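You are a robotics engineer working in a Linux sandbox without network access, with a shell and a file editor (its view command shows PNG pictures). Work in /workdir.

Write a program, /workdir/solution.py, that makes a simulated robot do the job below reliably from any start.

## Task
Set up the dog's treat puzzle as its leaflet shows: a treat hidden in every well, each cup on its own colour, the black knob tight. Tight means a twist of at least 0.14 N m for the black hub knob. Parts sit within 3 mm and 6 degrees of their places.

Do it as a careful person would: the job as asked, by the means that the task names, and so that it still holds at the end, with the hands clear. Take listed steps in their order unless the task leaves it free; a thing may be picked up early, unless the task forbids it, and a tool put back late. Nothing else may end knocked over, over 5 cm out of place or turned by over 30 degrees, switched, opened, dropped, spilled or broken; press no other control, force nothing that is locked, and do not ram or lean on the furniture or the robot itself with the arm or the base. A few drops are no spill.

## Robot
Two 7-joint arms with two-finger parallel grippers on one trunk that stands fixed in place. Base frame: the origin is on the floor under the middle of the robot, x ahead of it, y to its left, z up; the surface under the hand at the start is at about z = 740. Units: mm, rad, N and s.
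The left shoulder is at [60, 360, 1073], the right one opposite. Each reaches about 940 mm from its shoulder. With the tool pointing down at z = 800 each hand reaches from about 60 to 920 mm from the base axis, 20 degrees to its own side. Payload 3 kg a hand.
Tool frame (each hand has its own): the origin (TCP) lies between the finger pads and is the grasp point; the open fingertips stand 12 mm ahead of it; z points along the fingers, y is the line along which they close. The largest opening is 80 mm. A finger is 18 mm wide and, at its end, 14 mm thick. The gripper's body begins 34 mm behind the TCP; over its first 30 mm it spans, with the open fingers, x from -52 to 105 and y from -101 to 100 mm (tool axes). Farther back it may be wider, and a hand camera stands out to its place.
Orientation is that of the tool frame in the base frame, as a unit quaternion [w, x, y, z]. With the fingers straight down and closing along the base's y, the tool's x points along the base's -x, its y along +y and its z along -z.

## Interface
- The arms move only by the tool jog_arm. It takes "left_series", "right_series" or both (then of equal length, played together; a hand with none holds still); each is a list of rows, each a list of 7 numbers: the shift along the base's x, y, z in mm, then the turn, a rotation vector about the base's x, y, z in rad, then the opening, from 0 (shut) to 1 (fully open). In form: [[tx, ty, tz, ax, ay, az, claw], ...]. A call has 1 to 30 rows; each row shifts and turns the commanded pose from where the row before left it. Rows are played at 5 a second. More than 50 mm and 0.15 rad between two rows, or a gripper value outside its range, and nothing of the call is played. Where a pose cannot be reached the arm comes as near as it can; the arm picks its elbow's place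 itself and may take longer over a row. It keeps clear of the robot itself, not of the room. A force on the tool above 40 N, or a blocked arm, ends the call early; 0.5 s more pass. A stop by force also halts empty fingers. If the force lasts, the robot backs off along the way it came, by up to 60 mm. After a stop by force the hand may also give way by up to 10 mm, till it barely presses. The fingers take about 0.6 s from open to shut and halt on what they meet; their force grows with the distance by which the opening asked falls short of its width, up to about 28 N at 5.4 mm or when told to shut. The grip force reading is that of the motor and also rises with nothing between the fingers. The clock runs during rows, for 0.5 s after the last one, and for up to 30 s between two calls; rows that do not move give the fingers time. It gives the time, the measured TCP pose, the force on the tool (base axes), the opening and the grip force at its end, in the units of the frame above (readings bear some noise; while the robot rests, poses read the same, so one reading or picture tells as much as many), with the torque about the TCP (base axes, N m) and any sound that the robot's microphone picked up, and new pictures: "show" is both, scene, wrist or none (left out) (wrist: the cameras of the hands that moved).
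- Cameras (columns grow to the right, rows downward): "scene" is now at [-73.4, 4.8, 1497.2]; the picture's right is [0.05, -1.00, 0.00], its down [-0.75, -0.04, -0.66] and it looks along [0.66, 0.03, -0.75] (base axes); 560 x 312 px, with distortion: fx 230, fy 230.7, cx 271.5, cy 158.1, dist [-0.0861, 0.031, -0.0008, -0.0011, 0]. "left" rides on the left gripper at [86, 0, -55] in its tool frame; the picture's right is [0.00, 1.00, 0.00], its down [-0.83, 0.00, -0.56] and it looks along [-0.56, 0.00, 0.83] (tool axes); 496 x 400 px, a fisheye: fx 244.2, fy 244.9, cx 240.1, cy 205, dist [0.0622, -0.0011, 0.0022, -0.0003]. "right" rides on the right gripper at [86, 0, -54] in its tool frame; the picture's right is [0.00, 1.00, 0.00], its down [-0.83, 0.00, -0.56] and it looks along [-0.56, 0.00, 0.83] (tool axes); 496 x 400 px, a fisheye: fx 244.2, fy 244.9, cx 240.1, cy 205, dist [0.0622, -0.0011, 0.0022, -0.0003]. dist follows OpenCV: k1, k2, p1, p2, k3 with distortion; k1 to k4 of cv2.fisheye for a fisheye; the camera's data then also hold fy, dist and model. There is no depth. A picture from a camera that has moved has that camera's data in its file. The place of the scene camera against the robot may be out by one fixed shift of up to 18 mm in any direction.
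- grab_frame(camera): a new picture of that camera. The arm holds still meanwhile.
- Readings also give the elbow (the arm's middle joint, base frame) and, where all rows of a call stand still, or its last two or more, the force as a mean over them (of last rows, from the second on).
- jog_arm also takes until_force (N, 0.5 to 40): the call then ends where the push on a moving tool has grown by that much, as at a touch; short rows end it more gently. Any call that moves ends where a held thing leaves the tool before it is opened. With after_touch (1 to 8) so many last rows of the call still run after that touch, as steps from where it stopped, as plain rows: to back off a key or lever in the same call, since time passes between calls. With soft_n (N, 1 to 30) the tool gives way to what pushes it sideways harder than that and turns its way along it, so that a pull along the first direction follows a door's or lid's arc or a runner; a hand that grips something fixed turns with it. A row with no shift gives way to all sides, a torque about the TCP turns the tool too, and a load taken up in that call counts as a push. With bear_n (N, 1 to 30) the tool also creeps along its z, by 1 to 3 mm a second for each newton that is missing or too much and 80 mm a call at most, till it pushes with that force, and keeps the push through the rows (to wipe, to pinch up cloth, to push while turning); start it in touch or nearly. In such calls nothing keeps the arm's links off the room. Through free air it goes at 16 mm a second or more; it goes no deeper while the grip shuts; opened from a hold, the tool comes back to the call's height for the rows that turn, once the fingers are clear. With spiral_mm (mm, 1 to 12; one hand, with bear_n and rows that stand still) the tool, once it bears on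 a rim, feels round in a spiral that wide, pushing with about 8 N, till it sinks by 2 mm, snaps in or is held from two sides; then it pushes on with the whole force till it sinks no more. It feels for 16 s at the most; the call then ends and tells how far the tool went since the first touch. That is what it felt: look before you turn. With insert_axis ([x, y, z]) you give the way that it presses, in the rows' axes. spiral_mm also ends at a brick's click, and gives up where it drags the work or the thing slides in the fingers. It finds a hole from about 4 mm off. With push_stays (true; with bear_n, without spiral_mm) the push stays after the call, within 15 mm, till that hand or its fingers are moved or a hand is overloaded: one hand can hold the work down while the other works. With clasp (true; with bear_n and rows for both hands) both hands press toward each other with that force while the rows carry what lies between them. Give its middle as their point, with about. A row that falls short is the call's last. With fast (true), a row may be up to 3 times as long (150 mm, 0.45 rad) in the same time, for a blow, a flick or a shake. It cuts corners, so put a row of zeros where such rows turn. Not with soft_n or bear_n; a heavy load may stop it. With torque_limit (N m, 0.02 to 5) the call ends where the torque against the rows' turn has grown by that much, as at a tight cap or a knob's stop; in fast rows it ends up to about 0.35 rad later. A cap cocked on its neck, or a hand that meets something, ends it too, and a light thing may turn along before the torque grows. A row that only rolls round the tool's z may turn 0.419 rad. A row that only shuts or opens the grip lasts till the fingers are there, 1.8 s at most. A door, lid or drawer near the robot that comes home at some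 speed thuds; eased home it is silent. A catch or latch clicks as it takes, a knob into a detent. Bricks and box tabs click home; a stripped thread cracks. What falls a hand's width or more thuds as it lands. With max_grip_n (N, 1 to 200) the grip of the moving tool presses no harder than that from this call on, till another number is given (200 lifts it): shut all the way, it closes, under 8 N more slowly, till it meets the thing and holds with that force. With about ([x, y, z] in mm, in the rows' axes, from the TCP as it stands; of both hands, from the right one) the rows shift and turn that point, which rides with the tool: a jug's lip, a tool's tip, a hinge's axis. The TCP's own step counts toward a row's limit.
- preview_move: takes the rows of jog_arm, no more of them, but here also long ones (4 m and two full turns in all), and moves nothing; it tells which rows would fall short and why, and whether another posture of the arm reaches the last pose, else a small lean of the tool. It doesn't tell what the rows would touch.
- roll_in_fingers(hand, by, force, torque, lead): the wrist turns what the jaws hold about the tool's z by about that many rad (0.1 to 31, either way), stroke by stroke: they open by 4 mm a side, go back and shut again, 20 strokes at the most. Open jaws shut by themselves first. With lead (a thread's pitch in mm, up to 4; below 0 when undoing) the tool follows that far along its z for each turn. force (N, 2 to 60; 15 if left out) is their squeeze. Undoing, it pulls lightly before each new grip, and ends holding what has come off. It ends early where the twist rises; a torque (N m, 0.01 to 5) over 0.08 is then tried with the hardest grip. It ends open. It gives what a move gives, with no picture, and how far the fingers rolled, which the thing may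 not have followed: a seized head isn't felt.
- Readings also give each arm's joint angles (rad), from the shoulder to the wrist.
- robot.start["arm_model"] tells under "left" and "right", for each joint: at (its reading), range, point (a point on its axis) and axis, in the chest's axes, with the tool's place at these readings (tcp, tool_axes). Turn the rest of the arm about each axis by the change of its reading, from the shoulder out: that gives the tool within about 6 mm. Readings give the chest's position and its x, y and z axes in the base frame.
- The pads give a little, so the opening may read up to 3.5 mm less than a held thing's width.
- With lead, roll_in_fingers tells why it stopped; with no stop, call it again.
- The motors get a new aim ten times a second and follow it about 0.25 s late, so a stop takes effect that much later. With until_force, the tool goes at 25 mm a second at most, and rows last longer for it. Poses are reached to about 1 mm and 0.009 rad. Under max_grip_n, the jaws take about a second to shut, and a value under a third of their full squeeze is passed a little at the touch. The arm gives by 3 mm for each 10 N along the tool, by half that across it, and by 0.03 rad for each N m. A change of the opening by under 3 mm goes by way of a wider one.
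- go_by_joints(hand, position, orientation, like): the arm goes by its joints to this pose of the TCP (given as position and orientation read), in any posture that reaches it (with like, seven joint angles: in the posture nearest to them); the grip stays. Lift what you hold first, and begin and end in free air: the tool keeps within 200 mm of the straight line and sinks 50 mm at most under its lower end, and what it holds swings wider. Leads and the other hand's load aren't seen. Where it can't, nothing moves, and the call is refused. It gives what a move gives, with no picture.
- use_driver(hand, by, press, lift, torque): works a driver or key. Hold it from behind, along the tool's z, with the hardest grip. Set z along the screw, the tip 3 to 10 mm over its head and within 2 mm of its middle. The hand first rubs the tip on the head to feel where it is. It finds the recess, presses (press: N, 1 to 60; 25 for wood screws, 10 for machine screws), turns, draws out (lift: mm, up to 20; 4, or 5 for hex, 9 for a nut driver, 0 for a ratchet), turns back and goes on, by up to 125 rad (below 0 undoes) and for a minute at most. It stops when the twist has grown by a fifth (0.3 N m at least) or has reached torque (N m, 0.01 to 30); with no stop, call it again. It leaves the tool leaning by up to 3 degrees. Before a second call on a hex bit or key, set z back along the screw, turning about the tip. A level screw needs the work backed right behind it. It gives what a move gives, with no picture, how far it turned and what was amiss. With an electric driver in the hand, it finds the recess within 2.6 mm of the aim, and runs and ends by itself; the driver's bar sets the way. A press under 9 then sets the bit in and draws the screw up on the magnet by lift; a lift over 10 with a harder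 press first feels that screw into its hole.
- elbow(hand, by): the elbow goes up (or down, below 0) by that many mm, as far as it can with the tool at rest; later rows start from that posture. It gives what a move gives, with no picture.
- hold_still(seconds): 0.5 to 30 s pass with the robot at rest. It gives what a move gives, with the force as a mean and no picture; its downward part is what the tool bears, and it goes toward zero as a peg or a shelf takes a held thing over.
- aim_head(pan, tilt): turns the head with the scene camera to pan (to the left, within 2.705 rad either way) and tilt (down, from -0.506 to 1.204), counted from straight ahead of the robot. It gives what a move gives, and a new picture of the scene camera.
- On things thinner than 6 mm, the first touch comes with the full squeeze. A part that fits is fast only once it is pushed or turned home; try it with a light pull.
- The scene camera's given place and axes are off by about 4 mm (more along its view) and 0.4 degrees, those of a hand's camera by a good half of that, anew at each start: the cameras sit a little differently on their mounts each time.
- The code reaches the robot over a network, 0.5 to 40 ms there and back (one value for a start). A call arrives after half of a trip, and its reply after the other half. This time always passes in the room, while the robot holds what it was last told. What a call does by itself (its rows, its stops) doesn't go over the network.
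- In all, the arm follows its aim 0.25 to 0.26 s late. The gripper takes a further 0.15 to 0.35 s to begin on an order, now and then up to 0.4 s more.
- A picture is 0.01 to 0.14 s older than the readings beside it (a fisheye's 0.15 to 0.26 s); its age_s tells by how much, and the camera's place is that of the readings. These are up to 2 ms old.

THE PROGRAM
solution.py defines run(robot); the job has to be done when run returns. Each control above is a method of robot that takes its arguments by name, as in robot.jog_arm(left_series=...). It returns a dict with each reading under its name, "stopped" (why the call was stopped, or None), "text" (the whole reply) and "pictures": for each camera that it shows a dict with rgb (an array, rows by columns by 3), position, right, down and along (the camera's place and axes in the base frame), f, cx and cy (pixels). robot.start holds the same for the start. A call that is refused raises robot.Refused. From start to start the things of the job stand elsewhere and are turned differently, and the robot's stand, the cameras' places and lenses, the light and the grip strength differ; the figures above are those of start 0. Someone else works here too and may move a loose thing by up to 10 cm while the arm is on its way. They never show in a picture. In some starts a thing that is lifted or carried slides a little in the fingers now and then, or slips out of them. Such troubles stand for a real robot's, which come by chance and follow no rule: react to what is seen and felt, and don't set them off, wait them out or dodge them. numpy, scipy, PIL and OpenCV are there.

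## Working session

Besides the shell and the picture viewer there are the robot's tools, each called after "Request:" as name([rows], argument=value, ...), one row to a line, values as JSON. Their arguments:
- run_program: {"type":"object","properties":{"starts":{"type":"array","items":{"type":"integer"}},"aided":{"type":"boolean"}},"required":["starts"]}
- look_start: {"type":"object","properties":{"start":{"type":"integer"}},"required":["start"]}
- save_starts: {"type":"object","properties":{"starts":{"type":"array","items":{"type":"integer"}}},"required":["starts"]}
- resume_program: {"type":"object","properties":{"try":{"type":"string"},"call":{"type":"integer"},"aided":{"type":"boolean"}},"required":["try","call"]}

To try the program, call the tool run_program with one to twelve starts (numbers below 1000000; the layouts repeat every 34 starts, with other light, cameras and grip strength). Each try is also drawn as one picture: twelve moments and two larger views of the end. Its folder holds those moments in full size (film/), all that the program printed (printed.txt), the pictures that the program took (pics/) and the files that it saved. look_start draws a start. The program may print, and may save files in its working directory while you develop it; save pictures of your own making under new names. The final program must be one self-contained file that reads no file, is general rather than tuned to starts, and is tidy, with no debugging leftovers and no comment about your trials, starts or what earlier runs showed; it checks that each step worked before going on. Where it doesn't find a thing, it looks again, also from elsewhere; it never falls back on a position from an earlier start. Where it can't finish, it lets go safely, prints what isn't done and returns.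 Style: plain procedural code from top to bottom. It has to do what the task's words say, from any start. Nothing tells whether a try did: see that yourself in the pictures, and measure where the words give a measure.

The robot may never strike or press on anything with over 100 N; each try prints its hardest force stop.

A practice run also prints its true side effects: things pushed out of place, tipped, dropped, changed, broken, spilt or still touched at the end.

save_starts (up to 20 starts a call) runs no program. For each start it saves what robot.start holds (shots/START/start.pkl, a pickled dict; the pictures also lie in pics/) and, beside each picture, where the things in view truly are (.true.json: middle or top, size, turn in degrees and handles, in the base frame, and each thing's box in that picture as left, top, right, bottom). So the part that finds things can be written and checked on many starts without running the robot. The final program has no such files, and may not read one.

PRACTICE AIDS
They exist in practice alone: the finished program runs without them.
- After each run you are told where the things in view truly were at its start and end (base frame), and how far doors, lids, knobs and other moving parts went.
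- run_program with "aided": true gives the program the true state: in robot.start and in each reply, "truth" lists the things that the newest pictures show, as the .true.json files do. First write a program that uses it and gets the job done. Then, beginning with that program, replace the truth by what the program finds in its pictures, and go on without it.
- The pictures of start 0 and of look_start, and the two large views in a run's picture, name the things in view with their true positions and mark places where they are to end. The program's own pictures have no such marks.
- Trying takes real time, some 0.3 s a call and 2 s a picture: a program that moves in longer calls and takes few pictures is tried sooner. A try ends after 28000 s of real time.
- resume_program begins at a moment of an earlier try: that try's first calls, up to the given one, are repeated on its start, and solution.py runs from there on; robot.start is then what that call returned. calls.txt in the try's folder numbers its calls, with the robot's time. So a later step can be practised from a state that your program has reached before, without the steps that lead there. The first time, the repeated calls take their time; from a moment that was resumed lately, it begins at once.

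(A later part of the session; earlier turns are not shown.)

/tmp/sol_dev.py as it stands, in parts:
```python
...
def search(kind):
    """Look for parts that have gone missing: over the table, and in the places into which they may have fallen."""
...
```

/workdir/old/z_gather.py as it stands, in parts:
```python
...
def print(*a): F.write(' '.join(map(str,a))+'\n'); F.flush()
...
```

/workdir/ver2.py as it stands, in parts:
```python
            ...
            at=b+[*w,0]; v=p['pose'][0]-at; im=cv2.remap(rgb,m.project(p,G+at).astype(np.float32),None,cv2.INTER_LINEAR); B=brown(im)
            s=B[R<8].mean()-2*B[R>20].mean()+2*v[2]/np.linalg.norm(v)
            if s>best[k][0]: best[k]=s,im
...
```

```bash
cd /workdir && sed -n 1520,1873p solution.py
```

```text
        for spot in spots:
            if holding(hand):
                put_aside(hand, spot, slants)
    if holding(hand) and strain(hand, compose(origin, inverse(S['held'][hand][1]))) < np.inf:
        put_down(hand, origin, origin)


def take_over(taker, giver):
    """With the hands facing each other, take a part by its top from the hand that holds its underside."""
    kind, part = S['held'][giver][0], compose(tool(giver), S['held'][giver][1])
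    along = -part[1][:, 2]
    across = np.cross(along, tool(giver)[1][:, 1])
    across *= np.sign(across @ tool(taker)[1][:, 1]) / norm(across)
    grip = to_world(part, Z * (PADS_AT[kind] + 6)), np.c_[np.cross(across, along), across, along]
    held, near = (kind, compose(inverse(grip), part)), shifted(grip, -45 * along)
    opening = set_opening(taker, grip_width(*held) + 20)
    if move(taker, near, 5, until_force=4) and move(taker, grip, 3, until_force=4) and settle(taker, grip):
        if -7 < set_opening(taker, 0) - grip_width(*held) < 3:
            set_opening(giver, min(80, S['reading'][giver + '_grip_width'] + 16))
            S['held'].update({taker: held, giver: None})
        else:
            set_opening(taker, opening)
    nudge(taker, -70 * along, 10)


def turn_over(giver):
    """Pass a part that is upside down to the other hand. Returns the hand that has it afterwards."""
    taker, = set(HANDS) - {giver}
    if travel(giver, pose_in(giver, READY)) and holding(giver):
        for hand in (taker, giver):
            unwind(hand, FACING[hand])
        if holding(giver) and all(norm(tool(hand)[0] - pose_in(hand, FACING[hand])[0]) < 30 for hand in HANDS):
            take_over(taker, giver)
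        idle, S['working'] = (giver, taker) if S['held'][taker] else (taker, giver)
        unwind(idle)
        unwind(S['working'], READY)
    return S['working']


def set_in(hand, place):
    """Bring the held part to its place on the base, without letting go. Returns whether it is there."""
    for attempt in range(3):
        goal = on_base(place)
        release = release_at(hand, goal) if holding(hand) else None
        if release is None or not carry(hand, release):
            break
        release = compose(inverse(goal), release)
        picture = look(hand)
        check_hold(picture)
        if attempt or not follow_base([picture]):
            locate_base(hand)
            if not carry(hand, compose(on_base(place), release)):
                break
        if insert(hand, compose(on_base(place), release), release[0][2]):
            return True
    return False


# ---------------------------------------------------------------- the leaflet's steps

PLACES = dict(treat=[(*at, -9) for at in WELLS], cover=[(50, y, 15) for y in (TRACK_Y, -TRACK_Y)],
              peg=[(*at, 6) for at in PEG_HOLES], wheel=[(0, 0, 10)], knob=[(0, 0, 30)])
SET_DOWN = dict(cover=-100 * X, knob=7 * Z)  # from its place, where a part is set down to be slid or screwed home
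SEATED = dict(MARKS, treat=[('treat', [lathe([(10, 6.5)])], 1)], peg=[('grey', SHAPE['peg'][1:], 1)])  # what shows
KNOB_TORQUE, KNOB_LEAD = 0.2, 1.2


def open_places(kind):
    """The places on the base that still want a part of this kind."""
    places = [(*S['rings'][kind], 17)] if kind in CUPS else PLACES[kind]
    return [place for place in places if place not in [part['place'] for part in S['parts']]]


def choose(kind, goal):
    """The loose part to take next and the hand for it: one that can go straight to its place if there is one."""
    parts = sorted(loose(kind), key=lambda part: norm(part['pose'][0] - goal[0]))
    for planner in (lambda part: direct_plan(part, goal, surroundings(part)), lambda part: make_plan(part, goal)):
        for part in parts:
            plan = planner(part)
            if plan:
                return part, plan['hand']
    return parts[0], nearest_hand(parts[0]['pose'][0])


def fetch(kind, goal, barred):
    """Pick up a loose part, by another grip than those that have failed. Returns the plan if a hand holds it."""
    part, hand = choose(kind, goal)
    part, pictures = inspect(hand, part)
    while part:
        plan = make_plan(part, goal, barred)
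        if not plan:
            barred.clear()
            break
        if can_travel(plan['hand'], plan['grip']):
            if pick(part, plan, pictures):
                return plan
            part = None
        barred.append(plan)
    return None


def bring(kind, place, barred):
    """Try once to bring a part to this place. Returns the hand that still holds it there, if any."""
    plan = fetch(kind, on_base(place), barred)
    if not plan:
        return None
    hand = plan['hand']
    if plan['relay']:
        put_aside(hand, *plan['relay'])
    elif plan['hold'][1][2, 2] > 0.7:
        hand = turn_over(hand)
    elif set_in(hand, place):
        return hand
    if holding(hand):
        barred.append(plan)
        put_away(hand, on_base(place), compose(plan['grip'], plan['hold']))
    if holding(hand):
        raise Stuck(f'there is no spot to put the {NAME[kind]} down')
    if S['held'][hand]:
        look_for_lost(hand)
    return None


def handiest(poses):
    """The hand for which these poses are least awkward."""
    return min(HANDS, key=lambda hand: sum(strain(hand, pose) for pose in poses) + (hand != S['working']))


def slide_home(place, offset):
    """Push a cover from this offset along its track to the stop, with shut fingers behind its handle."""
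    def behind(x, aside, height=29):
        return on_base((x - 23.5, place[1] + aside, height))[0], S['base'][1] @ turn(-0.25 * Y) @ DOWN

    x, hand = place[0] + offset[0], handiest([behind(place[0] + 4, 0)])
    if not travel(hand, behind(x - 10, 0, 59), 0):
        return
    for aside in (0, 4, -4):
        if move(hand, behind(x - 10, aside), 5, until_force=3) and settle(hand, behind(x - 10, aside)):
            if x > place[0] - 8 or move(hand, behind(place[0] - 8, aside), 5, until_force=3):
                nudge(hand, S['base'][1] @ X * 12, 0.8, until_force=2)
            x = to_local(S['base'], tool(hand)[0])[0] + 23.5
        nudge(hand, S['base'][1] @ X * -6)
        if x > place[0] - 2:
            break
    nudge(hand, 30 * Z, 12)


def screw_home(hand, place, high):
    """Turn the knob, which is that high over its place, till it is tight. The grip is put right between turns."""
    for by in (3, 31, 31, 31, 31):
        S['reading'] = S['robot'].roll_in_fingers(hand=hand, by=by, force=20, torque=KNOB_TORQUE, lead=KNOB_LEAD)
        S['held'][hand] = None
        high = max(0, high - S['reading']['fingers rolled'] * KNOB_LEAD / (2 * np.pi))
        gone = S['reading'][hand + '_grip_width'] < WIDTH['knob'] - 6
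        S['tight'] = 'rose to the torque' in S['reading']['text'] and not gone
        set_opening(hand, WIDTH['knob'] + 14)
        position, R = tool(hand)
        position[2] = on_base(place)[0][2] + high + 5.5
        upright = position, turn(Z * lean_and_yaw(R @ DOWN)[1]) @ DOWN
        if S['tight'] or gone or not move(hand, upright, 2, until_force=3):
            break
    nudge(hand, 40 * Z, 12)


def tighten(place, high):
    """Take hold of the knob on its post and screw it home."""
    point = on_base(place)[0] + (high + 5.5) * Z
    hand = nearest_hand(point)
    grip = point, turn(Z * middle_yaw(hand, point)) @ DOWN
    if travel(hand, shifted(grip, 30 * Z), WIDTH['knob'] + 14) and move(hand, grip, 3, until_force=3):
        settle(hand, grip)
        screw_home(hand, place, high)


def turn_wheel(wheel, yaw):
    """Take one fin of the wheel between the fingers and lead it back from this yaw."""
    def at_fin(yaw, side, way):
        R = wheel['pose'][1] @ turn(Z * yaw)
        return wheel['pose'][0] + R @ [0, 38.5 * side, 13], R @ turn(Z * way * np.pi / 2) @ DOWN

    around, options = surroundings(wheel), []
    for hand in HANDS:
        for fin in ((1, 1), (1, -1), (-1, 1), (-1, -1)):
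            poses = [at_fin(yaw * share, *fin) for share in (1, 0.67, 0.33, 0)]
            options.append((sum(strain(hand, pose) + crowding(pose, 22, around) for pose in poses), hand, poses))
    cost, hand, poses = min(options, key=lambda option: option[0] + (option[1] != S['working']))
    if cost < np.inf and travel(hand, shifted(poses[0], 40 * Z), 22):
        if move(hand, poses[0], 4, until_force=3) and play(hand, path_through(hand, poses[1:], 3), until_force=4):
            settle(hand, poses[-1])
            set_opening(hand, 9)
            set_opening(hand, 22)
        nudge(hand, 40 * Z, 12)


def reseat(place, offset):
    """Take a peg that leans in its hole by its head, draw it upright and out, and set it in again."""
    seat, lean = shifted(on_base(place), Z * max(0, offset[2] - 2)), S['base'][1] @ X * 1.5 * offset[0]
    grips = [(seat[0] + lean + Z * (PADS_AT['peg'] + 7), seat[1] @ turn(Z * spin) @ DOWN) for spin in (0, np.pi)]
    hand, grip = min(((hand, grip) for hand in HANDS for grip in grips), key=lambda option: strain(*option))
    if not travel(hand, shifted(grip, 35 * Z), 54):
        return
    if move(hand, grip, 3, until_force=3) and abs(set_opening(hand, 0) - WIDTH['peg']) < 5:
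        S['held'][hand] = 'peg', compose(inverse(shifted(grip, -lean)), seat)
        nudge(hand, -lean, 1, until_force=4)
        nudge(hand, 20 * Z, 2, until_force=6)
        insert(hand, on_base(place), 0)
    let_go(hand)


def offset_of(part, pictures):
    """The pose of a set part against its place, as the pictures show it; None if they show no such part there."""
    kind, goal = part['kind'], part['pose']
    if len(pictures) < 2:
        return None
    above = solids_of([other for other in S['parts'] if other['place'] and other['place'][2] > part['place'][2]])
    above += [(S['base'], rail) for rail in RAILS if kind in ('treat', 'cover', 'peg')]
    views = [dict(picture, hidden=silhouette(picture, above, 2)) for picture in pictures]
    spread = [4, 4, 4, 0.05, 0.05, 0.4 if kind in ORIENTED else FIXED]
    starts = [(shift, R) for R in (attitudes(kind)[0] if kind == 'wheel' else [np.eye(3)])
              for shift in np.linspace(0 * X, SET_DOWN.get(kind, 0), dict(cover=11, knob=2).get(kind, 1))]
    pose, shares, _ = max((fit(views, SEATED[kind], compose(goal, start), spread, (7, 5, 3, 2, 2)) for start in starts),
                          key=lambda found: found[1].mean())
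    if shares.mean() > 0.33 and filled(SEATED[kind], views, pose) > 0.42:
        return compose(inverse(goal), pose)
    return None


def yaw_of(offset):
    return wrap(lean_and_yaw(offset[1])[1], np.pi)


def seated(kind, offset):
    """Whether a part at this offset from its place is as it should be."""
    near = offset and np.abs(offset[0]).max() < dict(treat=4.5, peg=3).get(kind, 2.5) and tilt_of(offset) < 5 * DEG
    return bool(near) and (kind != 'wheel' or abs(yaw_of(offset)) < 4 * DEG) and (kind != 'knob' or S['tight'])


def put_right(part, offset):
    """Set in again, slide, turn or screw home a part that is nearly in place. Returns whether it was such a part."""
    (x, y, z), kind, place = offset[0], part['kind'], part['place']
    if kind == 'peg' and np.hypot(x, y) < 10:
        reseat(place, offset[0])
    elif tilt_of(offset) > 5 * DEG or abs(y) > 2.5:
        return False
    elif kind == 'cover' and x < 0 and abs(z) < 2.5 and any(hole[1] == place[1] for hole in open_places('peg')):
        slide_home(place, offset[0])
    elif kind == 'wheel' and max(abs(x), abs(z)) < 2.5:
        turn_wheel(part, yaw_of(offset))
    elif kind == 'knob' and abs(x) < 2.5 and z < 10:
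        tighten(place, max(0, z))
    else:
        return False
    return True


def check(kind, place):
    """Look whether a part sits in this place, put it right if it nearly does, and note it as set if it does."""
    part, pictures = dict(kind=kind, pose=on_base(place), place=place), []
    S['parts'].append(part)
    for _ in range(5):
        hand = nearest_hand(part['pose'][0])
        for _ in range(1 if pictures else 2):
            pictures += filter(None, [look_at(hand, part['pose'][0], pictures, 150)])
        if not follow_base(pictures[-2:]):
            before = part['pose'][0]
            locate_base(hand)
            if norm(part['pose'][0] - before) > 2:
                pictures = two_views(hand, part['pose'][0], 150)
        offset = offset_of(part, pictures[-3:])
        if seated(kind, offset):
            return True
        if offset and (kind != 'peg' or len(pictures) > 2) and put_right(part, offset):
            pictures = []
    forget(part)
    update(pictures[-2:], part['pose'][0], 125)
    return False


def search(kind):
    """Look for parts that have gone missing: over the table, and in the places into which they may have fallen."""
    for _ in range(4):
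        survey()
        for place in open_places(kind):
            if len(loose(kind)) < wanted(kind):
                check(kind, place)
        if loose(kind) or not wanted(kind):
            return
    raise Stuck(f'no {NAME[kind]} is to be found')


def set_all(kind):
    """Do one step of the leaflet: fill every place for this kind of part."""
    barred, missed = [], 0
    for _ in range(10 + 3 * wanted(kind)):
        if wanted(kind) - len(loose(kind)) > missed or wanted(kind) and not loose(kind):
            search(kind)
        missed = max(0, wanted(kind) - len(loose(kind)))
        if not wanted(kind):
            return
        place = open_places(kind)[0]
        hand = bring(kind, np.add(place, SET_DOWN.get(kind, 0)), barred)
        if not hand:
            continue
        if kind == 'knob':
            screw_home(hand, place, SET_DOWN[kind][2])
        else:
            nudge(hand, 1.5 * Z)  # room for the fingertips to open over the rails and rings
            let_go(hand)
        if kind == 'cover':
            slide_home(place, SET_DOWN[kind])
        check(kind, place)
    if wanted(kind):
        raise Stuck(f"a {NAME[kind]} couldn't be brought to its place")


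def review():
    """Look at all the set parts that are not hidden, since a later step may have disturbed them."""
    pictures = two_views(nearest_hand(S['base'][0]), S['base'][0], 220)
    follow_base(pictures)
    lids = [part['place'] for part in S['parts'] if part['place'] and part['kind'] != 'treat']
    for part in [part for part in S['parts'] if part['place']]:
        hidden = part['kind'] == 'treat' and any(norm(np.subtract(lid, part['place'])[:2]) < 35 for lid in lids)
        if not hidden and not seated(part['kind'], offset_of(part, pictures)):
            forget(part)
            check(part['kind'], part['place'])


def clear_hands():
    """Put down what is still held, and take the hands out of the way."""
    for hand in HANDS:
        if holding(hand):
            nudge(hand, Z * (S['deck'] + TABLE_Z + 12 - tool(hand)[0][2]), 3, until_force=3)
            let_go(hand)
    if S['working']:
        park(S['working'])


def run(robot):
    S.update(robot=robot, reading=robot.start, working=None, parts=[], surveys=0, wood={}, tight=False,
             deck=TABLE_HEIGHT - TABLE_Z, opening=dict.fromkeys(HANDS, 80), held=dict.fromkeys(HANDS),
             mount=dict.fromkeys(HANDS, (np.zeros(3), np.eye(3))))
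    try:
        get_bearings()
        for _ in range(2 * len(SHAPE)):
            steps = [kind for kind in SHAPE if wanted(kind)]
            if steps:
                set_all(steps[0])
                review()
    except (Stuck, robot.Refused) as trouble:
        print(f'Stopped: {trouble}.')
    clear_hands()
    undone = [f'{wanted(kind)} x {NAME[kind]} not in place' for kind in SHAPE if wanted(kind)]
    undone += [] if S['tight'] else ['the knob not tight']
    print('Not done: ' + ', '.join(undone) + '.' if undone else 'The puzzle is set up.')
```

View /workdir/view/v.png

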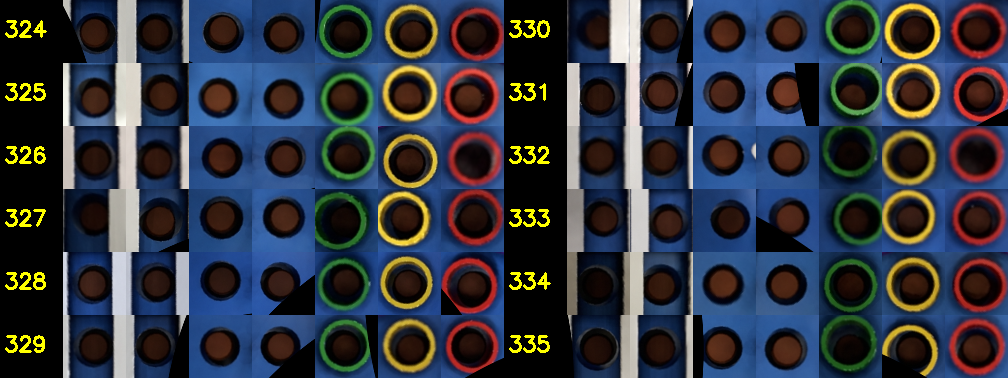

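```bash
cd /workdir && cat devlib.py src/z_dev.py; ls; ls src; ls runs/041_start329/film
```

```text
import numpy as np, cv2, json, pickle, glob, sys
def source(extra=()):
    return ''.join(open(f).read() for f in sorted(glob.glob('/workdir/src/[a-y]_*.py'))+list(extra))
def loadsol():
    import types
    m=types.ModuleType('sol'); open('/tmp/sol_dev.py','w').write(source()); exec(compile(source(),'/tmp/sol_dev.py','exec'),m.__dict__); return m
if __name__=='__main__':
    open('/workdir/solution.py','w').write(source(sys.argv[1:]))


# ================= development only
import pickle, time, traceback
np.set_printoptions(precision=1, suppress=True, linewidth=200)
_F = open('log.txt', 'w'); _PICS = []; _D = dict(depth=0, calls=0, truth=None, t=0)
def log(*a):
    _F.write(f"{_D['t']:6.1f} #{_D['calls']} " + ' ' * _D['depth'] + ' '.join(map(str, a)) + '\n'); _F.flush()
def _kind(name):
    w = name.split(); return w[0] if w[-1] == 'cup' else w[-1]
def _rel(p): return np.asarray(p) - (S['bench'][0] if 'bench' in S else 0)
def _true(kind, p):
    T = [t for t in _D['truth'] or [] if kind in t['name'] and 'centre' in t]
    if not T: return ''
    t = min(T, key=lambda t: norm(np.array(t['centre']) - p))
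    return f"err{p - np.array(t['centre'])} t{t['tilt']} y{t['yaw']}"
def _show(v):
    if isinstance(v, tuple) and len(v) == 2 and isinstance(v[1], np.ndarray) and v[1].shape == (3, 3):
        R = v[1] @ DOWN if v[1][2, 2] < -0.3 else v[1]; l, y = lean_and_yaw(R)
        return f"({_rel(v[0]) if norm(v[0]) > 400 else v[0]} l{norm(l) / DEG:.0f} y{y / DEG:.1f})"
        if 'rgb' in v: return 'pic'
        if 'kind' in v: return f"{v['kind']}{_show(v['pose'])} s{v.get('score', 0):.2f} {_true(v['kind'], v['pose'][0])}"
        return '{' + ' '.join(f'{k}:{_show(x)}' for k, x in v.items()) + '}'
    if isinstance(v, (list, tuple)): return '[' + ' '.join(map(_show, v)) + ']'
    if isinstance(v, float): return f'{v:.1f}'
    return str(v)
class _Robot:
    def __init__(self, robot): self.robot = robot; self.start = robot.start; self.Refused = robot.Refused
    def __getattr__(self, name):
        def call(**kw):
            _D['calls'] += 1
            try: r = getattr(self.robot, name)(**kw)
            except self.Refused as e: log('REFUSED', name, e); raise
            _D['t'] = r.get('time', _D['t'])
            if r.get('truth'): _D['truth'] = r['truth']['things'] if isinstance(r['truth'], dict) else r['truth']
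            known = ('time', 'left_', 'right_', 'chest', 'head', 'left j', 'right j')
            text = ' / '.join(l for l in r['text'].split('\n') if not l.startswith(known))
            h = kw.get('hand') or ('left' if 'left_series' in kw else 'right')
            if 'left_joint angles' in r:
                _D.setdefault('q', []).append((_D['calls'], r['left_joint angles'], r['right_joint angles']))
                if 'bench' in S: _D['room'] = min(_D.get('room', 999), elbow_room('left', np.array([r['left_joint angles']]))[0])
            if name == 'preview_move':
                if 'fall short' in text: log('PREVIEW', text[:300])
            elif name != 'grab_frame' and (r.get('stopped') or name not in ('jog_arm', 'go_by_joints') or 'leant' in text or 'touch' in text or 'bear_n' in kw or 'sound' in text or 'short' in text):
                if 'changed by as much' in text: text = 'TOUCH ' + text.split('as the tool got')[-1]
                log('>', name, {k: v for k, v in kw.items() if 'series' not in k}, _rel(r[h + '_position']), 'F', r[h + '_ft_force'], 'T', r[h + '_wrist_torque'], 'w', r[h + '_grip_width'], '|', r.get('stopped') and 'STOP', text[:420])
            return r
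        return call
def _wrap(name, after=None, before=False):
    f = globals()[name]
    def g(*a, **k):
        if before: log(name, *([before(*a)] if callable(before) else [_show(x) for x in a]))
        _D['depth'] += 1
        try: r = f(*a, **k)
        finally: _D['depth'] -= 1
        note = after(r, *a, **k) if after else _show(r)
        if note is not None: log(name, '->', note)
        return r
    globals()[name] = g
def _pic(r, hand):
    _PICS.append(dict(call=_D['calls'], truth=_D['truth'], base=S['base'], bench=S['bench'], held=S['held'][hand], mount=S['mount'][hand], wood=dict(S['wood']),
                      parts=[dict(p) for p in S['parts']], **{k: v for k, v in r.items() if k not in ('rgb', 'free', 'colour', 'light', 'cues')}))
_fit = fit
def fit(*a, **k):
    r = _fit(*a, **k); _D.setdefault('shares', []).append(r[1]); del _D['shares'][:-4]; return r
def _q(n=1): return ' '.join(str(np.round(q * 100).astype(int)) for q in _D['shares'][-n:])
_wrap('look', _pic)
_wrap('fit_mount', lambda r, p, s: f"{S['base'][0]} yaw {lean_and_yaw(S['base'][1])[1] / DEG:.2f} mount {r[0]} {turn_vector(r[1]) / DEG} {_q()}")
_wrap('touch_deck'); _wrap('survey', before=True); _wrap('look_for_lost', before=True); _wrap('put_away', before=True)
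_wrap('update', lambda r, p, m, radius: '\n        '.join([''] + [_show(q) for q in S['parts'] if not q['place']]) if radius > 200 else None)
_wrap('inspect', lambda r, h, p: h + ' ' + (_show(r[0]) if r[0] else 'GONE ' + _show(p)))
_wrap('make_plan', lambda r, *a: r and f"{r['hand']} {_show(r['grip'])} o{r['opening']} {_show(r['relay'])}" or 'NONE')
_wrap('still_there', lambda r, h, p, _: f"{r[0] - p['pose'][0]} {_true(p['kind'], r[0])} {_q()} fill{_D.get('fill', 0):.2f}" if r else f"MOVED {_q()} fill{_D.get('fill', 0):.2f} {_true(p['kind'], p['pose'][0])}")
_wrap('pick', lambda r, p, plan, _: f"{r} w{S['reading'][plan['hand'] + '_grip_width']} {_show(S['held'][plan['hand']])}")
_wrap('check_hold', lambda r, p: f"{_show(S['held'][p['hand']][1])} pitch{np.arcsin(S['held'][p['hand']][1][1][0, 2]) / DEG:.1f} {_true(S['held'][p['hand']][0], compose(p['tool'], S['held'][p['hand']][1])[0])} {_q(4)}")
_wrap('follow_base', lambda r, p, *a: f"{r} {S['base'][0]} y{lean_and_yaw(S['base'][1])[1] / DEG:.2f} {_q()}")
_wrap('settle', lambda r, h, p, *a: f"{r} {tool(h)[0] - p[0]}" if not r or norm(tool(h)[0] - p[0]) > 1.2 else None)
_wrap('lower', lambda r, h, rel, *a: f"{r:.1f} {_show(rel)} xy{(compose(tool(h), S['held'][h][1])[0] - rel[0])[:2]}")
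_wrap('travel', lambda r, h, e, *a: None if r else f"FAILED {h} {_show(e)} {_show(tool(h))} {S['reading'][h + '_joint angles']}")
_wrap('offset_of', lambda r, p, _: f"{p['kind']} {r and _show(r)} {_q()} fill{_D.get('fill', 0):.2f} goal-true {_true(p['kind'], p['pose'][0])}")
_wrap('filled', lambda r, *a: _D.update(fill=r))
_wrap('bring', lambda *a: None, before=lambda k, p, b: f"{k} {p} barred {len(b)}")
_wrap('check', lambda r, k, p: None if r else f'NOT SET {k} {p}')
_wrap('on_thread'); _wrap('insert', lambda r, *a: None if r else 'INSERT FAILED')
_wrap('unwind', lambda r, h, *a: f"{h} {_show(tool(h))} {S['reading'][h + '_joint angles']}", before=lambda h, *a: f"{h} {_show(tool(h))} {S['reading'][h + '_joint angles']}")
for _n in ('reseat', 'locate_base', 'search', 'clear_hands', 'review', 'tighten', 'slide_home', 'screw_home'): _wrap(_n, lambda *a: None, before=True)
_wrap('turn_wheel', lambda *a: None, before=lambda w, y: f'{y / DEG:.1f}')
_wrap('ring_of', lambda r, c, p: f'{c} {r}')
_wrap('swing_elbow', lambda r, h, sw: f"{h} {len(sw)} {np.round(sw[-1], 2).tolist()} got {S['reading'][h + '_joint angles']}")
_wrap('turn_over', before=True); _wrap('take_over', lambda r, t, g: f"{S['reading'][t + '_grip_width']} {S['reading'][g + '_grip_width']} {_show(S['held'][t])}", before=True)
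_wrap('put_down', lambda *a: None, before=True)
_run = run
def run(robot):
    t0 = time.time()
    try: _run(_Robot(robot))
    except Exception: log(traceback.format_exc()); print(traceback.format_exc()[-600:])
    log('real', time.time() - t0, 'cpu', time.process_time(), 'room', _D.get('room')); pickle.dump(_PICS, open('log.pkl', 'wb'))
camlib.py
cand.py
chk.py
col1.py
data
devlib.py
dg.py
e1.py
ed.py
fit0.py
fk.py
lay.py
lg.sh
log.txt
m1.py
old
pics
rl.py
runs
shots
slips.py
solution.py
src
start0
t1.py
t10.py
t11.py
t12.py
t13.py
t14.py
t15.py
t16.py
t17.py
t18.py
t19.py
t2.py
t20.py
t21.py
t22.py
t23.py
t24.py
t25.py
t26.py
t27.py
t28.py
t29.py
t3.py
t30.py
t31.py
t32.py
t33.py
t34.py
t35.py
t36.py
t37.py
t38.py
t39.py
t4.py
t40.py
t41.py
t42.py
t43.py
t44.py
t45.py
t46.py
t5.py
t6.py
t7.py
t8.py
t9.py
truthlib.py
ver.py
ver2.py
view
vw.py
a_shapes.py
b_motion.py
c_camera.py
d_fit.py
e_find.py
f_survey.py
g_plan.py
h_handle.py
i_steps.py
z_dev.py
z_exp.py
00_0s.png
01_41s.png
02_80s.png
03_120s.png
04_170s.png
05_243s.png
06_339s.png
07_468s.png
08_644s.png
09_799s.png
10_954s.png
11_1084s.png
```

```bash
cd /workdir && sed -i 's/s=B\[R<8\].mean()-2\*B\[R>20\].mean()+2\*v\[2\]\/np.linalg.norm(v)$/s=B[R<8].mean()-2*B[R>20].mean()+2*v[2]\/np.linalg.norm(v)-max(0,np.linalg.norm(v)-200)\/100/' ver2.py && python3 ver2.py 041 && python3 devlib.py src/z_dev.py && md5sum solution.py
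```

```text
c73245d285e41d21d5fb712587ae56de  solution.py
```

View /workdir/view/v.png

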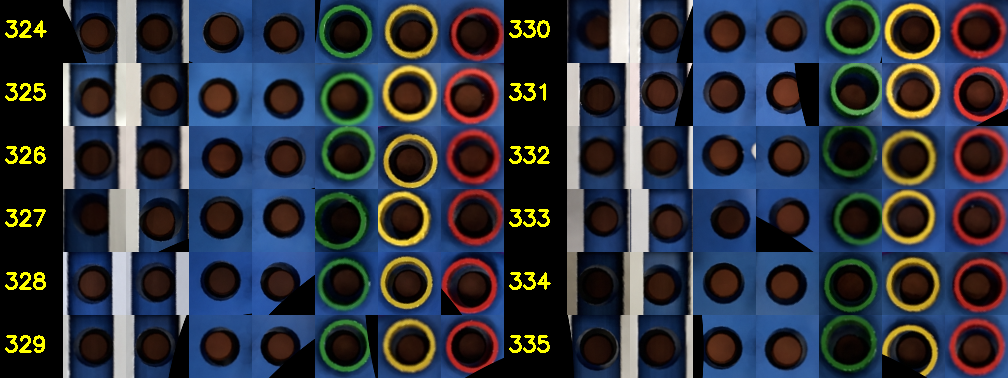

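Request:
run_program(starts=[329,332], aided=true)

```text
start 329: the program ran to its end; ended at 1043 s after 783 calls; force stops 0; side effects: none; picture: runs/042_start329/film.png
truly, at the start (base frame, mm): liver treat middle [464.0, 238.0, 757.0], turned -8.0 degrees; liver treat middle [372.0, -54.0, 748.0], turned -59.0 degrees; liver treat middle [515.0, -241.0, 757.0], turned -64.0 degrees; liver treat middle [444.0, 70.0, 748.0], turned -14.0 degrees; liver treat middle [486.0, -25.0, 757.0], turned -43.0 degrees; liver treat middle [422.0, -172.0, 748.0], turned 57.0 degrees; liver treat middle [448.0, -79.0, 748.0], turned 96.0 degrees; red hiding cup middle [720.0, -253.0, 766.0], turned -90.0 degrees; yellow hiding cup middle [892.0, -350.0, 757.0], turned -173.0 degrees; green hiding cup middle [374.0, -309.0, 757.0], turned 154.0 degrees; orange sliding cover middle [585.0, 167.0, 764.0], turned -90.0 degrees; white locking peg middle [493.0, -108.0, 771.0], turned -27.0 degrees; orange sliding cover middle [431.0, 148.0, 755.0], turned -94.0 degrees; white locking peg middle [625.0, -333.0, 771.0], turned -90.0 degrees; purple spinner wheel middle [710.0, 202.0, 759.0], turned -90.0 degrees; black hub knob middle [545.0, -308.0, 757.0], turned -90.0 degrees
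truly, at the end (base frame, mm): liver treat middle [586.0, -16.0, 767.0], turned -38.0 degrees; liver treat middle [730.0, -48.0, 767.0], turned -26.0 degrees; red hiding cup middle [586.0, -14.0, 793.0], turned -29.0 degrees; yellow hiding cup middle [584.0, -82.0, 793.0], turned -158.0 degrees; green hiding cup middle [730.0, -48.0, 793.0], turned 124.0 degrees; orange sliding cover middle [706.0, 47.0, 791.0], turned -90.0 degrees; white locking peg middle [668.0, 47.0, 782.0], turned -72.0 degrees; orange sliding cover middle [705.0, -143.0, 791.0], turned 90.0 degrees; white locking peg middle [667.0, -143.0, 782.0], turned -106.0 degrees; purple spinner wheel middle [655.0, -48.0, 786.0], turned -91.0 degrees; black hub knob middle [655.0, -48.0, 806.0], turned -60.0 degrees
The puzzle is set up.

start 332: the program ran to its end; ended at 1073 s after 771 calls; force stops 0; side effects: none; picture: runs/042_start332/film.png
truly, at the start (base frame, mm): liver treat middle [399.0, 198.0, 748.0], turned -143.0 degrees; liver treat middle [457.0, 277.0, 748.0], turned 66.0 degrees; liver treat middle [515.0, 348.0, 757.0], turned 46.0 degrees; liver treat middle [544.0, -35.0, 757.0], turned 110.0 degrees; liver treat middle [548.0, 413.0, 757.0], turned -78.0 degrees; liver treat middle [553.0, 200.0, 757.0], turned 54.0 degrees; liver treat middle [450.0, 153.0, 748.0], turned 104.0 degrees; red hiding cup middle [524.0, 75.0, 766.0], turned -174.0 degrees; yellow hiding cup middle [770.0, -128.0, 766.0], turned -90.0 degrees; green hiding cup middle [835.0, -210.0, 766.0], turned 90.0 degrees; orange sliding cover middle [635.0, 367.0, 764.0], turned -90.0 degrees; white locking peg middle [463.0, 95.0, 762.0], turned 36.0 degrees; orange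 sliding cover middle [635.0, 447.0, 764.0], turned -90.0 degrees; white locking peg middle [847.0, -147.0, 762.0], turned 105.0 degrees; purple spinner wheel middle [760.0, 402.0, 759.0], turned -90.0 degrees; black hub knob middle [428.0, 8.0, 749.0], turned -47.0 degrees
truly, at the end (base frame, mm): red hiding cup middle [635.0, 186.0, 793.0], turned -130.0 degrees; yellow hiding cup middle [635.0, 118.0, 793.0], turned -90.0 degrees; green hiding cup middle [780.0, 151.0, 793.0], turned 61.0 degrees; orange sliding cover middle [755.0, 246.0, 791.0], turned -90.0 degrees; white locking peg middle [717.0, 247.0, 782.0], turned 96.0 degrees; orange sliding cover middle [754.0, 56.0, 791.0], turned -90.0 degrees; white locking peg middle [715.0, 57.0, 782.0], turned 75.0 degrees; purple spinner wheel middle [704.0, 152.0, 786.0], turned -90.0 degrees; black hub knob middle [704.0, 152.0, 806.0], turned -18.0 degrees
The puzzle is set up.
```

```bash
cd /workdir && python3 devlib.py && md5sum solution.py && cat > seq.py <<'E'
import sys,re
C=dict(jog_arm='j',preview_move='',grab_frame='G',go_by_joints='B',roll_in_fingers='R')
for d in sys.argv[1:]:
    L=[l.split() for l in open(f'runs/{d}/calls.txt')]; print('==',d)
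    t0=0; cur=[]; 
    for l in L:
        t=float(l[1]); c=C.get(l[3],'?')
        if c=='G':
            if len(cur)>=5: print(' '.join(cur))
            cur=[l[0]+':']
        elif c: cur.append((c if c!='j' else '')+f'{t-t0:.1f}')
        elif cur and cur[-1]!='p': cur.append('p')
        t0=t
E
python3 seq.py 041_start329 041_start332; grep -h roll_in runs/042_*/log.txt | cut -c1-420
```

```text
f5cccf678291e4858bb35942842606fb  solution.py
== 041_start329
16: p 0.8 B1.4 B1.3 3.2
22: p 0.7 B0.8 3.8
33: p 0.7 B1.4 B1.4 2.5
42: 0.8 B1.3 3.8 p 4.9
60: p 0.7 B1.3 B1.3 3.1
81: 4.6 3.3 0.7 p 2.5
93: 1.6 0.9 1.6 0.9 1.1 1.5 p 3.1
113: 2.3 0.9 0.9 0.9 1.0 1.1 0.7 1.1 1.3 p 2.7
137: 1.6 1.5 1.1 1.6 p 3.2
155: 2.2 0.9 1.6 0.7 1.1 1.3 p 2.1
177: 1.6 1.5 1.1 1.5 p 4.5
184: 2.3 0.9 0.9 2.7 0.8 1.1 1.3 p 2.1
206: 1.5 1.0 1.5 0.9 0.9 1.1 1.5 p 3.8
222: 2.3 0.9 2.7 0.7 1.3 1.3 p 2.3
258: 1.7 1.0 1.5 0.9 0.9 1.5 p 4.6
278: 2.3 0.9 1.7 0.7 1.6 1.3 p 2.1
299: 1.6 0.9 1.5 0.9 1.3 1.5 p 3.8
319: 2.2 1.0 0.9 0.9 0.9 0.9 2.1 0.7 1.2 1.3 p 2.2
344: 1.6 0.9 1.5 1.1 1.5 p 3.5
363: 2.3 0.9 1.0 2.1 0.7 1.1 1.3 p 2.1
391: 1.6 0.9 2.1 0.9 1.0 0.9 1.1 1.5 p 6.5
402: 2.3 0.9 2.4 0.7 1.1 1.3 2.6 1.9 0.9 0.9 4.7 2.6 0.7 1.1 p 1.9
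431: 1.6 0.9 1.9 0.9 1.1 1.5 p 6.5
440: 2.1 0.9 0.9 1.7 0.7 0.9 0.9 1.0 1.2 3.6 0.8 1.1 1.4 2.6 1.7 0.9 4.7 3.3 0.7 1.1 p 1.9
481: 1.8 0.9 2.1 0.9 1.1 1.6 p 3.1
500: 2.4 0.9 1.0 3.5 0.7 0.9 1.4 p 2.5
522: 1.8 2.1 1.0 1.1 1.5 p 3.1
539: 2.5 0.9 4.1 0.7 1.2 1.3 p 2.1
575: 6.0 p 0.7 B1.0 4.9
584: p 1.1 B1.1 3.9
589: 1.6 0.9 1.7 0.9 1.6 1.6 p 3.5
598: 1.2 1.0 0.9 6.1 0.7 1.6 1.3 p 1.9
623: 1.4 B1.0 5.7 p 4.6
635: 1.3 0.9 1.9 1.2 1.5 p 3.6
643: 1.0 2.2 1.1 0.7 1.7 R16.0 1.3 0.7 R60.7 0.7 0.7 R59.8 0.7 0.7 R21.9 1.6 1.4 p 1.9
687: 1.6 0.9 0.9 2.1 1.0 1.6 1.5 1.1 B1.0 B0.9 B0.9 B1.0 B0.9 B1.0 B0.9 p 3.7
710: 2.2 0.9 2.8 0.7 1.4 1.3 p 2.9
738: 1.6 2.1 1.6 1.6 p 4.6
746: 2.2 1.0 0.9 2.3 0.7 1.1 1.3 p 2.9
771: 2.1 B1.1 B1.1 B1.1 B1.1 B1.1 B1.1 B1.0 p 4.9
788: 1.5 2.2 1.6 1.5 p 3.5
800: 2.3 0.9 2.3 0.7 1.1 1.3 p 2.0
809: p 0.8 B0.9 B1.3 B1.2 4.4
816: 0.9 B1.3 B1.3 B1.2 B1.2 B1.3 B1.2 B1.3 p 4.5
== 041_start332
68: 4.9 3.6 0.7 p 1.9
80: 1.6 1.5 0.9 1.1 1.5 p 3.1
99: 2.3 0.9 1.5 0.8 1.1 1.3 p 2.2
120: 1.6 1.6 0.9 0.9 1.1 1.5 p 3.1
140: 2.3 0.9 1.0 0.9 0.9 1.5 0.7 1.4 1.3 p 2.5
164: 1.6 1.5 1.1 1.5 p 3.6
171: 2.3 0.9 0.9 2.7 0.7 1.1 1.3 p 2.1
193: 1.6 1.5 0.9 1.1 1.6 p 3.7
206: 2.3 0.9 0.9 2.5 0.7 1.2 1.3 p 2.1
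228: 1.6 1.5 1.1 1.6 p 4.1
246: 2.3 0.9 1.7 0.7 1.1 1.4 p 2.1
267: 1.5 0.9 1.5 1.4 1.5 p 3.7
286: 2.3 0.9 0.9 0.9 0.9 1.7 0.7 1.2 1.3 p 2.1
310: 1.6 0.9 1.5 0.9 1.1 1.5 p 3.5
330: 2.3 2.3 0.8 1.1 1.3 p 2.1
356: 1.6 1.9 0.9 1.1 1.5 p 2.8
364: 2.2 0.9 1.1 0.9 0.9 0.9 2.5 0.7 1.1 1.3 2.6 1.9 0.9 0.9 4.7 3.0 0.7 1.1 p 1.9
397: 1.6 2.1 1.1 1.5 p 4.4
404: 2.2 1.0 0.9 0.9 0.9 2.3 0.7 1.1 1.5 2.5 1.9 0.9 0.9 1.0 4.7 2.9 0.7 1.2 p 2.0
449: 1.8 0.9 2.1 0.9 0.9 1.1 1.6 p 4.1
467: 2.4 0.9 1.0 1.8 0.7 0.9 0.9 3.5 0.7 0.9 1.3 p 2.1
494: 1.8 2.1 0.9 1.1 1.5 p 3.7
506: 2.5 0.9 2.9 0.7 1.6 1.5 p 3.5
518: 1.1 B1.1 B1.1 B1.2 B1.0 B1.2 B1.0 B1.0 1.6 p 4.6
548: 1.6 1.0 1.7 1.6 1.5 p 3.5
556: 1.4 0.9 0.9 5.7 0.9 1.1 1.3 p 2.1
584: 1.4 1.9 1.1 1.5 p 4.1
591: 1.3 0.9 0.9 2.0 1.1 0.7 1.9 R16.7 1.6 0.7 R67.6 0.7 0.7 R65.0 1.2 1.2 R24.7 1.3 1.3 p 1.8
628: 7.9 0.7 p 5.4
639: 1.6 0.9 2.1 1.8 1.5 p 4.3
647: 2.3 0.9 2.3 0.7 1.4 1.3 6.2 p 5.4
676: 1.5 2.1 1.9 1.5 p 3.5
686: 2.3 0.9 2.3 0.7 1.4 1.4 5.7 p 4.9
705: p 0.8 B1.1 B1.3 3.4
717: 1.6 0.9 2.1 0.9 1.6 1.5 p 2.8
726: 2.3 0.9 1.0 2.3 0.7 1.1 1.3 p 2.1
 716.1 #622  > roll_in_fingers {'hand': 'right', 'by': 3, 'force': 20, 'torque': 0.2, 'lead': 1.2} [-0.2  0.  43.4] F [-1.1, -0.4, -0.3] T [0.03, 0.01, 0.0] w 45.4 | None fingers rolled: 3.002 / strokes: 3
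 778.9 #625  > roll_in_fingers {'hand': 'right', 'by': 31, 'force': 20, 'torque': 0.2, 'lead': 1.2} [-0.4  0.3 39.1] F [0.5, -0.6, -0.3] T [0.03, 0.04, 0.0] w 44.0 | None fingers rolled: 16.93 / strokes: 6
 840.1 #628  > roll_in_fingers {'hand': 'right', 'by': 31, 'force': 20, 'torque': 0.2, 'lead': 1.2} [-0.5 -0.5 36.6] F [-0.2, -0.6, 1.0] T [0.01, -0.01, -0.01] w 43.4 | None fingers rolled: 15.708 / strokes: 6
 863.9 #631  > roll_in_fingers {'hand': 'right', 'by': 31, 'force': 20, 'torque': 0.2, 'lead': 1.2} [-0.3 -0.3 34.9] F [-0.2, 0.0, 0.0] T [-0.04, -0.01, 0.03] w 43.3 | STOP fingers rolled: 1.117 / strokes: 3 / stopped: the twist at the wrist rose to the torque asked for
 714.4 #620  > roll_in_fingers {'hand': 'left', 'by': 3, 'force': 20, 'torque': 0.2, 'lead': 1.2} [-1.6 -0.4 43.1] F [-0.8, 1.3, 0.4] T [-0.01, 0.01, -0.02] w 45.5 | None fingers rolled: 3.002 / strokes: 3
 782.1 #623  > roll_in_fingers {'hand': 'left', 'by': 31, 'force': 20, 'torque': 0.2, 'lead': 1.2} [-1.1 -0.3 39.6] F [0.8, 0.7, -0.1] T [-0.01, -0.01, 0.0] w 44.5 | None fingers rolled: 16.93 / strokes: 6
 849.9 #626  > roll_in_fingers {'hand': 'left', 'by': 31, 'force': 20, 'torque': 0.2, 'lead': 1.2} [-1.6 -0.5 36.3] F [-0.1, 0.0, -0.1] T [0.01, 0.0, 0.03] w 42.6 | None fingers rolled: 15.708 / strokes: 6
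 876.8 #629  > roll_in_fingers {'hand': 'left', 'by': 31, 'force': 20, 'torque': 0.2, 'lead': 1.2} [-1.6 -0.6 36.3] F [-0.5, -0.1, -0.4] T [0.01, 0.03, 0.0] w 43.0 | STOP fingers rolled: 1.117 / strokes: 3 / stopped: the twist at the wrist rose to the torque asked for
```

```bash
cd /workdir && python3 - <<'E'
import glob,re,numpy as np
for f in sorted(glob.glob('runs/03[3-9]_*/log.txt')+glob.glob('runs/042_*/log.txt')):
    for l in open(f):
        m=re.search(r' F \[(.*?)\]',l)
        if m and np.linalg.norm(eval(m[1]))>17: print(f[5:-8],l[:250].strip())
E
```

```text
(no output)
```

```bash
cd /workdir && cat > solution.py <<'E'
def run(robot):
    print(robot.start.get('stopped'), robot.start['time'])
E
```

```text
(no output)
```

Request:
resume_program(try="041_start329", call=643)

```text
start 329: the program ran to its end; ended at 713 s after 0 calls; force stops 1, the hardest at 40 N; side effects: puzzle nut is still touched; picture: runs/043_start329/film.png
truly, at the start (base frame, mm): liver treat middle [464.0, 238.0, 757.0], turned -8.0 degrees; liver treat middle [372.0, -54.0, 748.0], turned -59.0 degrees; liver treat middle [515.0, -241.0, 757.0], turned -64.0 degrees; liver treat middle [444.0, 70.0, 748.0], turned -14.0 degrees; liver treat middle [486.0, -25.0, 757.0], turned -43.0 degrees; liver treat middle [422.0, -172.0, 748.0], turned 57.0 degrees; liver treat middle [448.0, -79.0, 748.0], turned 96.0 degrees; red hiding cup middle [720.0, -253.0, 766.0], turned -90.0 degrees; yellow hiding cup middle [892.0, -350.0, 757.0], turned -173.0 degrees; green hiding cup middle [374.0, -309.0, 757.0], turned 154.0 degrees; orange sliding cover middle [585.0, 167.0, 764.0], turned -90.0 degrees; white locking peg middle [493.0, -108.0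, 771.0], turned -27.0 degrees; orange sliding cover middle [431.0, 148.0, 755.0], turned -94.0 degrees; white locking peg middle [625.0, -333.0, 771.0], turned -90.0 degrees; purple spinner wheel middle [710.0, 202.0, 759.0], turned -90.0 degrees; black hub knob middle [545.0, -308.0, 757.0], turned -90.0 degrees
truly, at the end (base frame, mm): liver treat middle [585.0, -15.0, 767.0], turned -37.0 degrees; liver treat middle [730.0, -49.0, 767.0], turned -75.0 degrees; liver treat middle [705.0, -144.0, 767.0], turned -64.0 degrees; liver treat middle [584.0, -82.0, 767.0], turned -43.0 degrees; liver treat middle [705.0, 47.0, 767.0], turned -58.0 degrees; liver treat middle [655.0, -78.0, 767.0], turned 72.0 degrees; liver treat middle [656.0, -18.0, 767.0], turned -10.0 degrees; red hiding cup middle [720.0, -253.0, 766.0], turned -90.0 degrees; yellow hiding cup middle [892.0, -350.0, 757.0], turned -173.0 degrees; green hiding cup middle [374.0, -309.0, 757.0], turned 154.0 degrees; orange sliding cover middle [705.0, 47.0, 791.0], turned 90.0 degrees; white locking peg middle [666.0, 46.0, 782.0], turned -72.0 degrees; orange sliding cover middle [705.0, -143.0, 791.0], turned 90.0 degrees; white locking peg middle [666.0, -143.0, 782.0], turned -134.0 degrees; purple spinner wheel middle [655.0, -49.0, 786.0], turned -90.0 degrees; black hub knob middle [655.0, -50.0, 831.0], turned -59.0 degrees
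None 713.4
```

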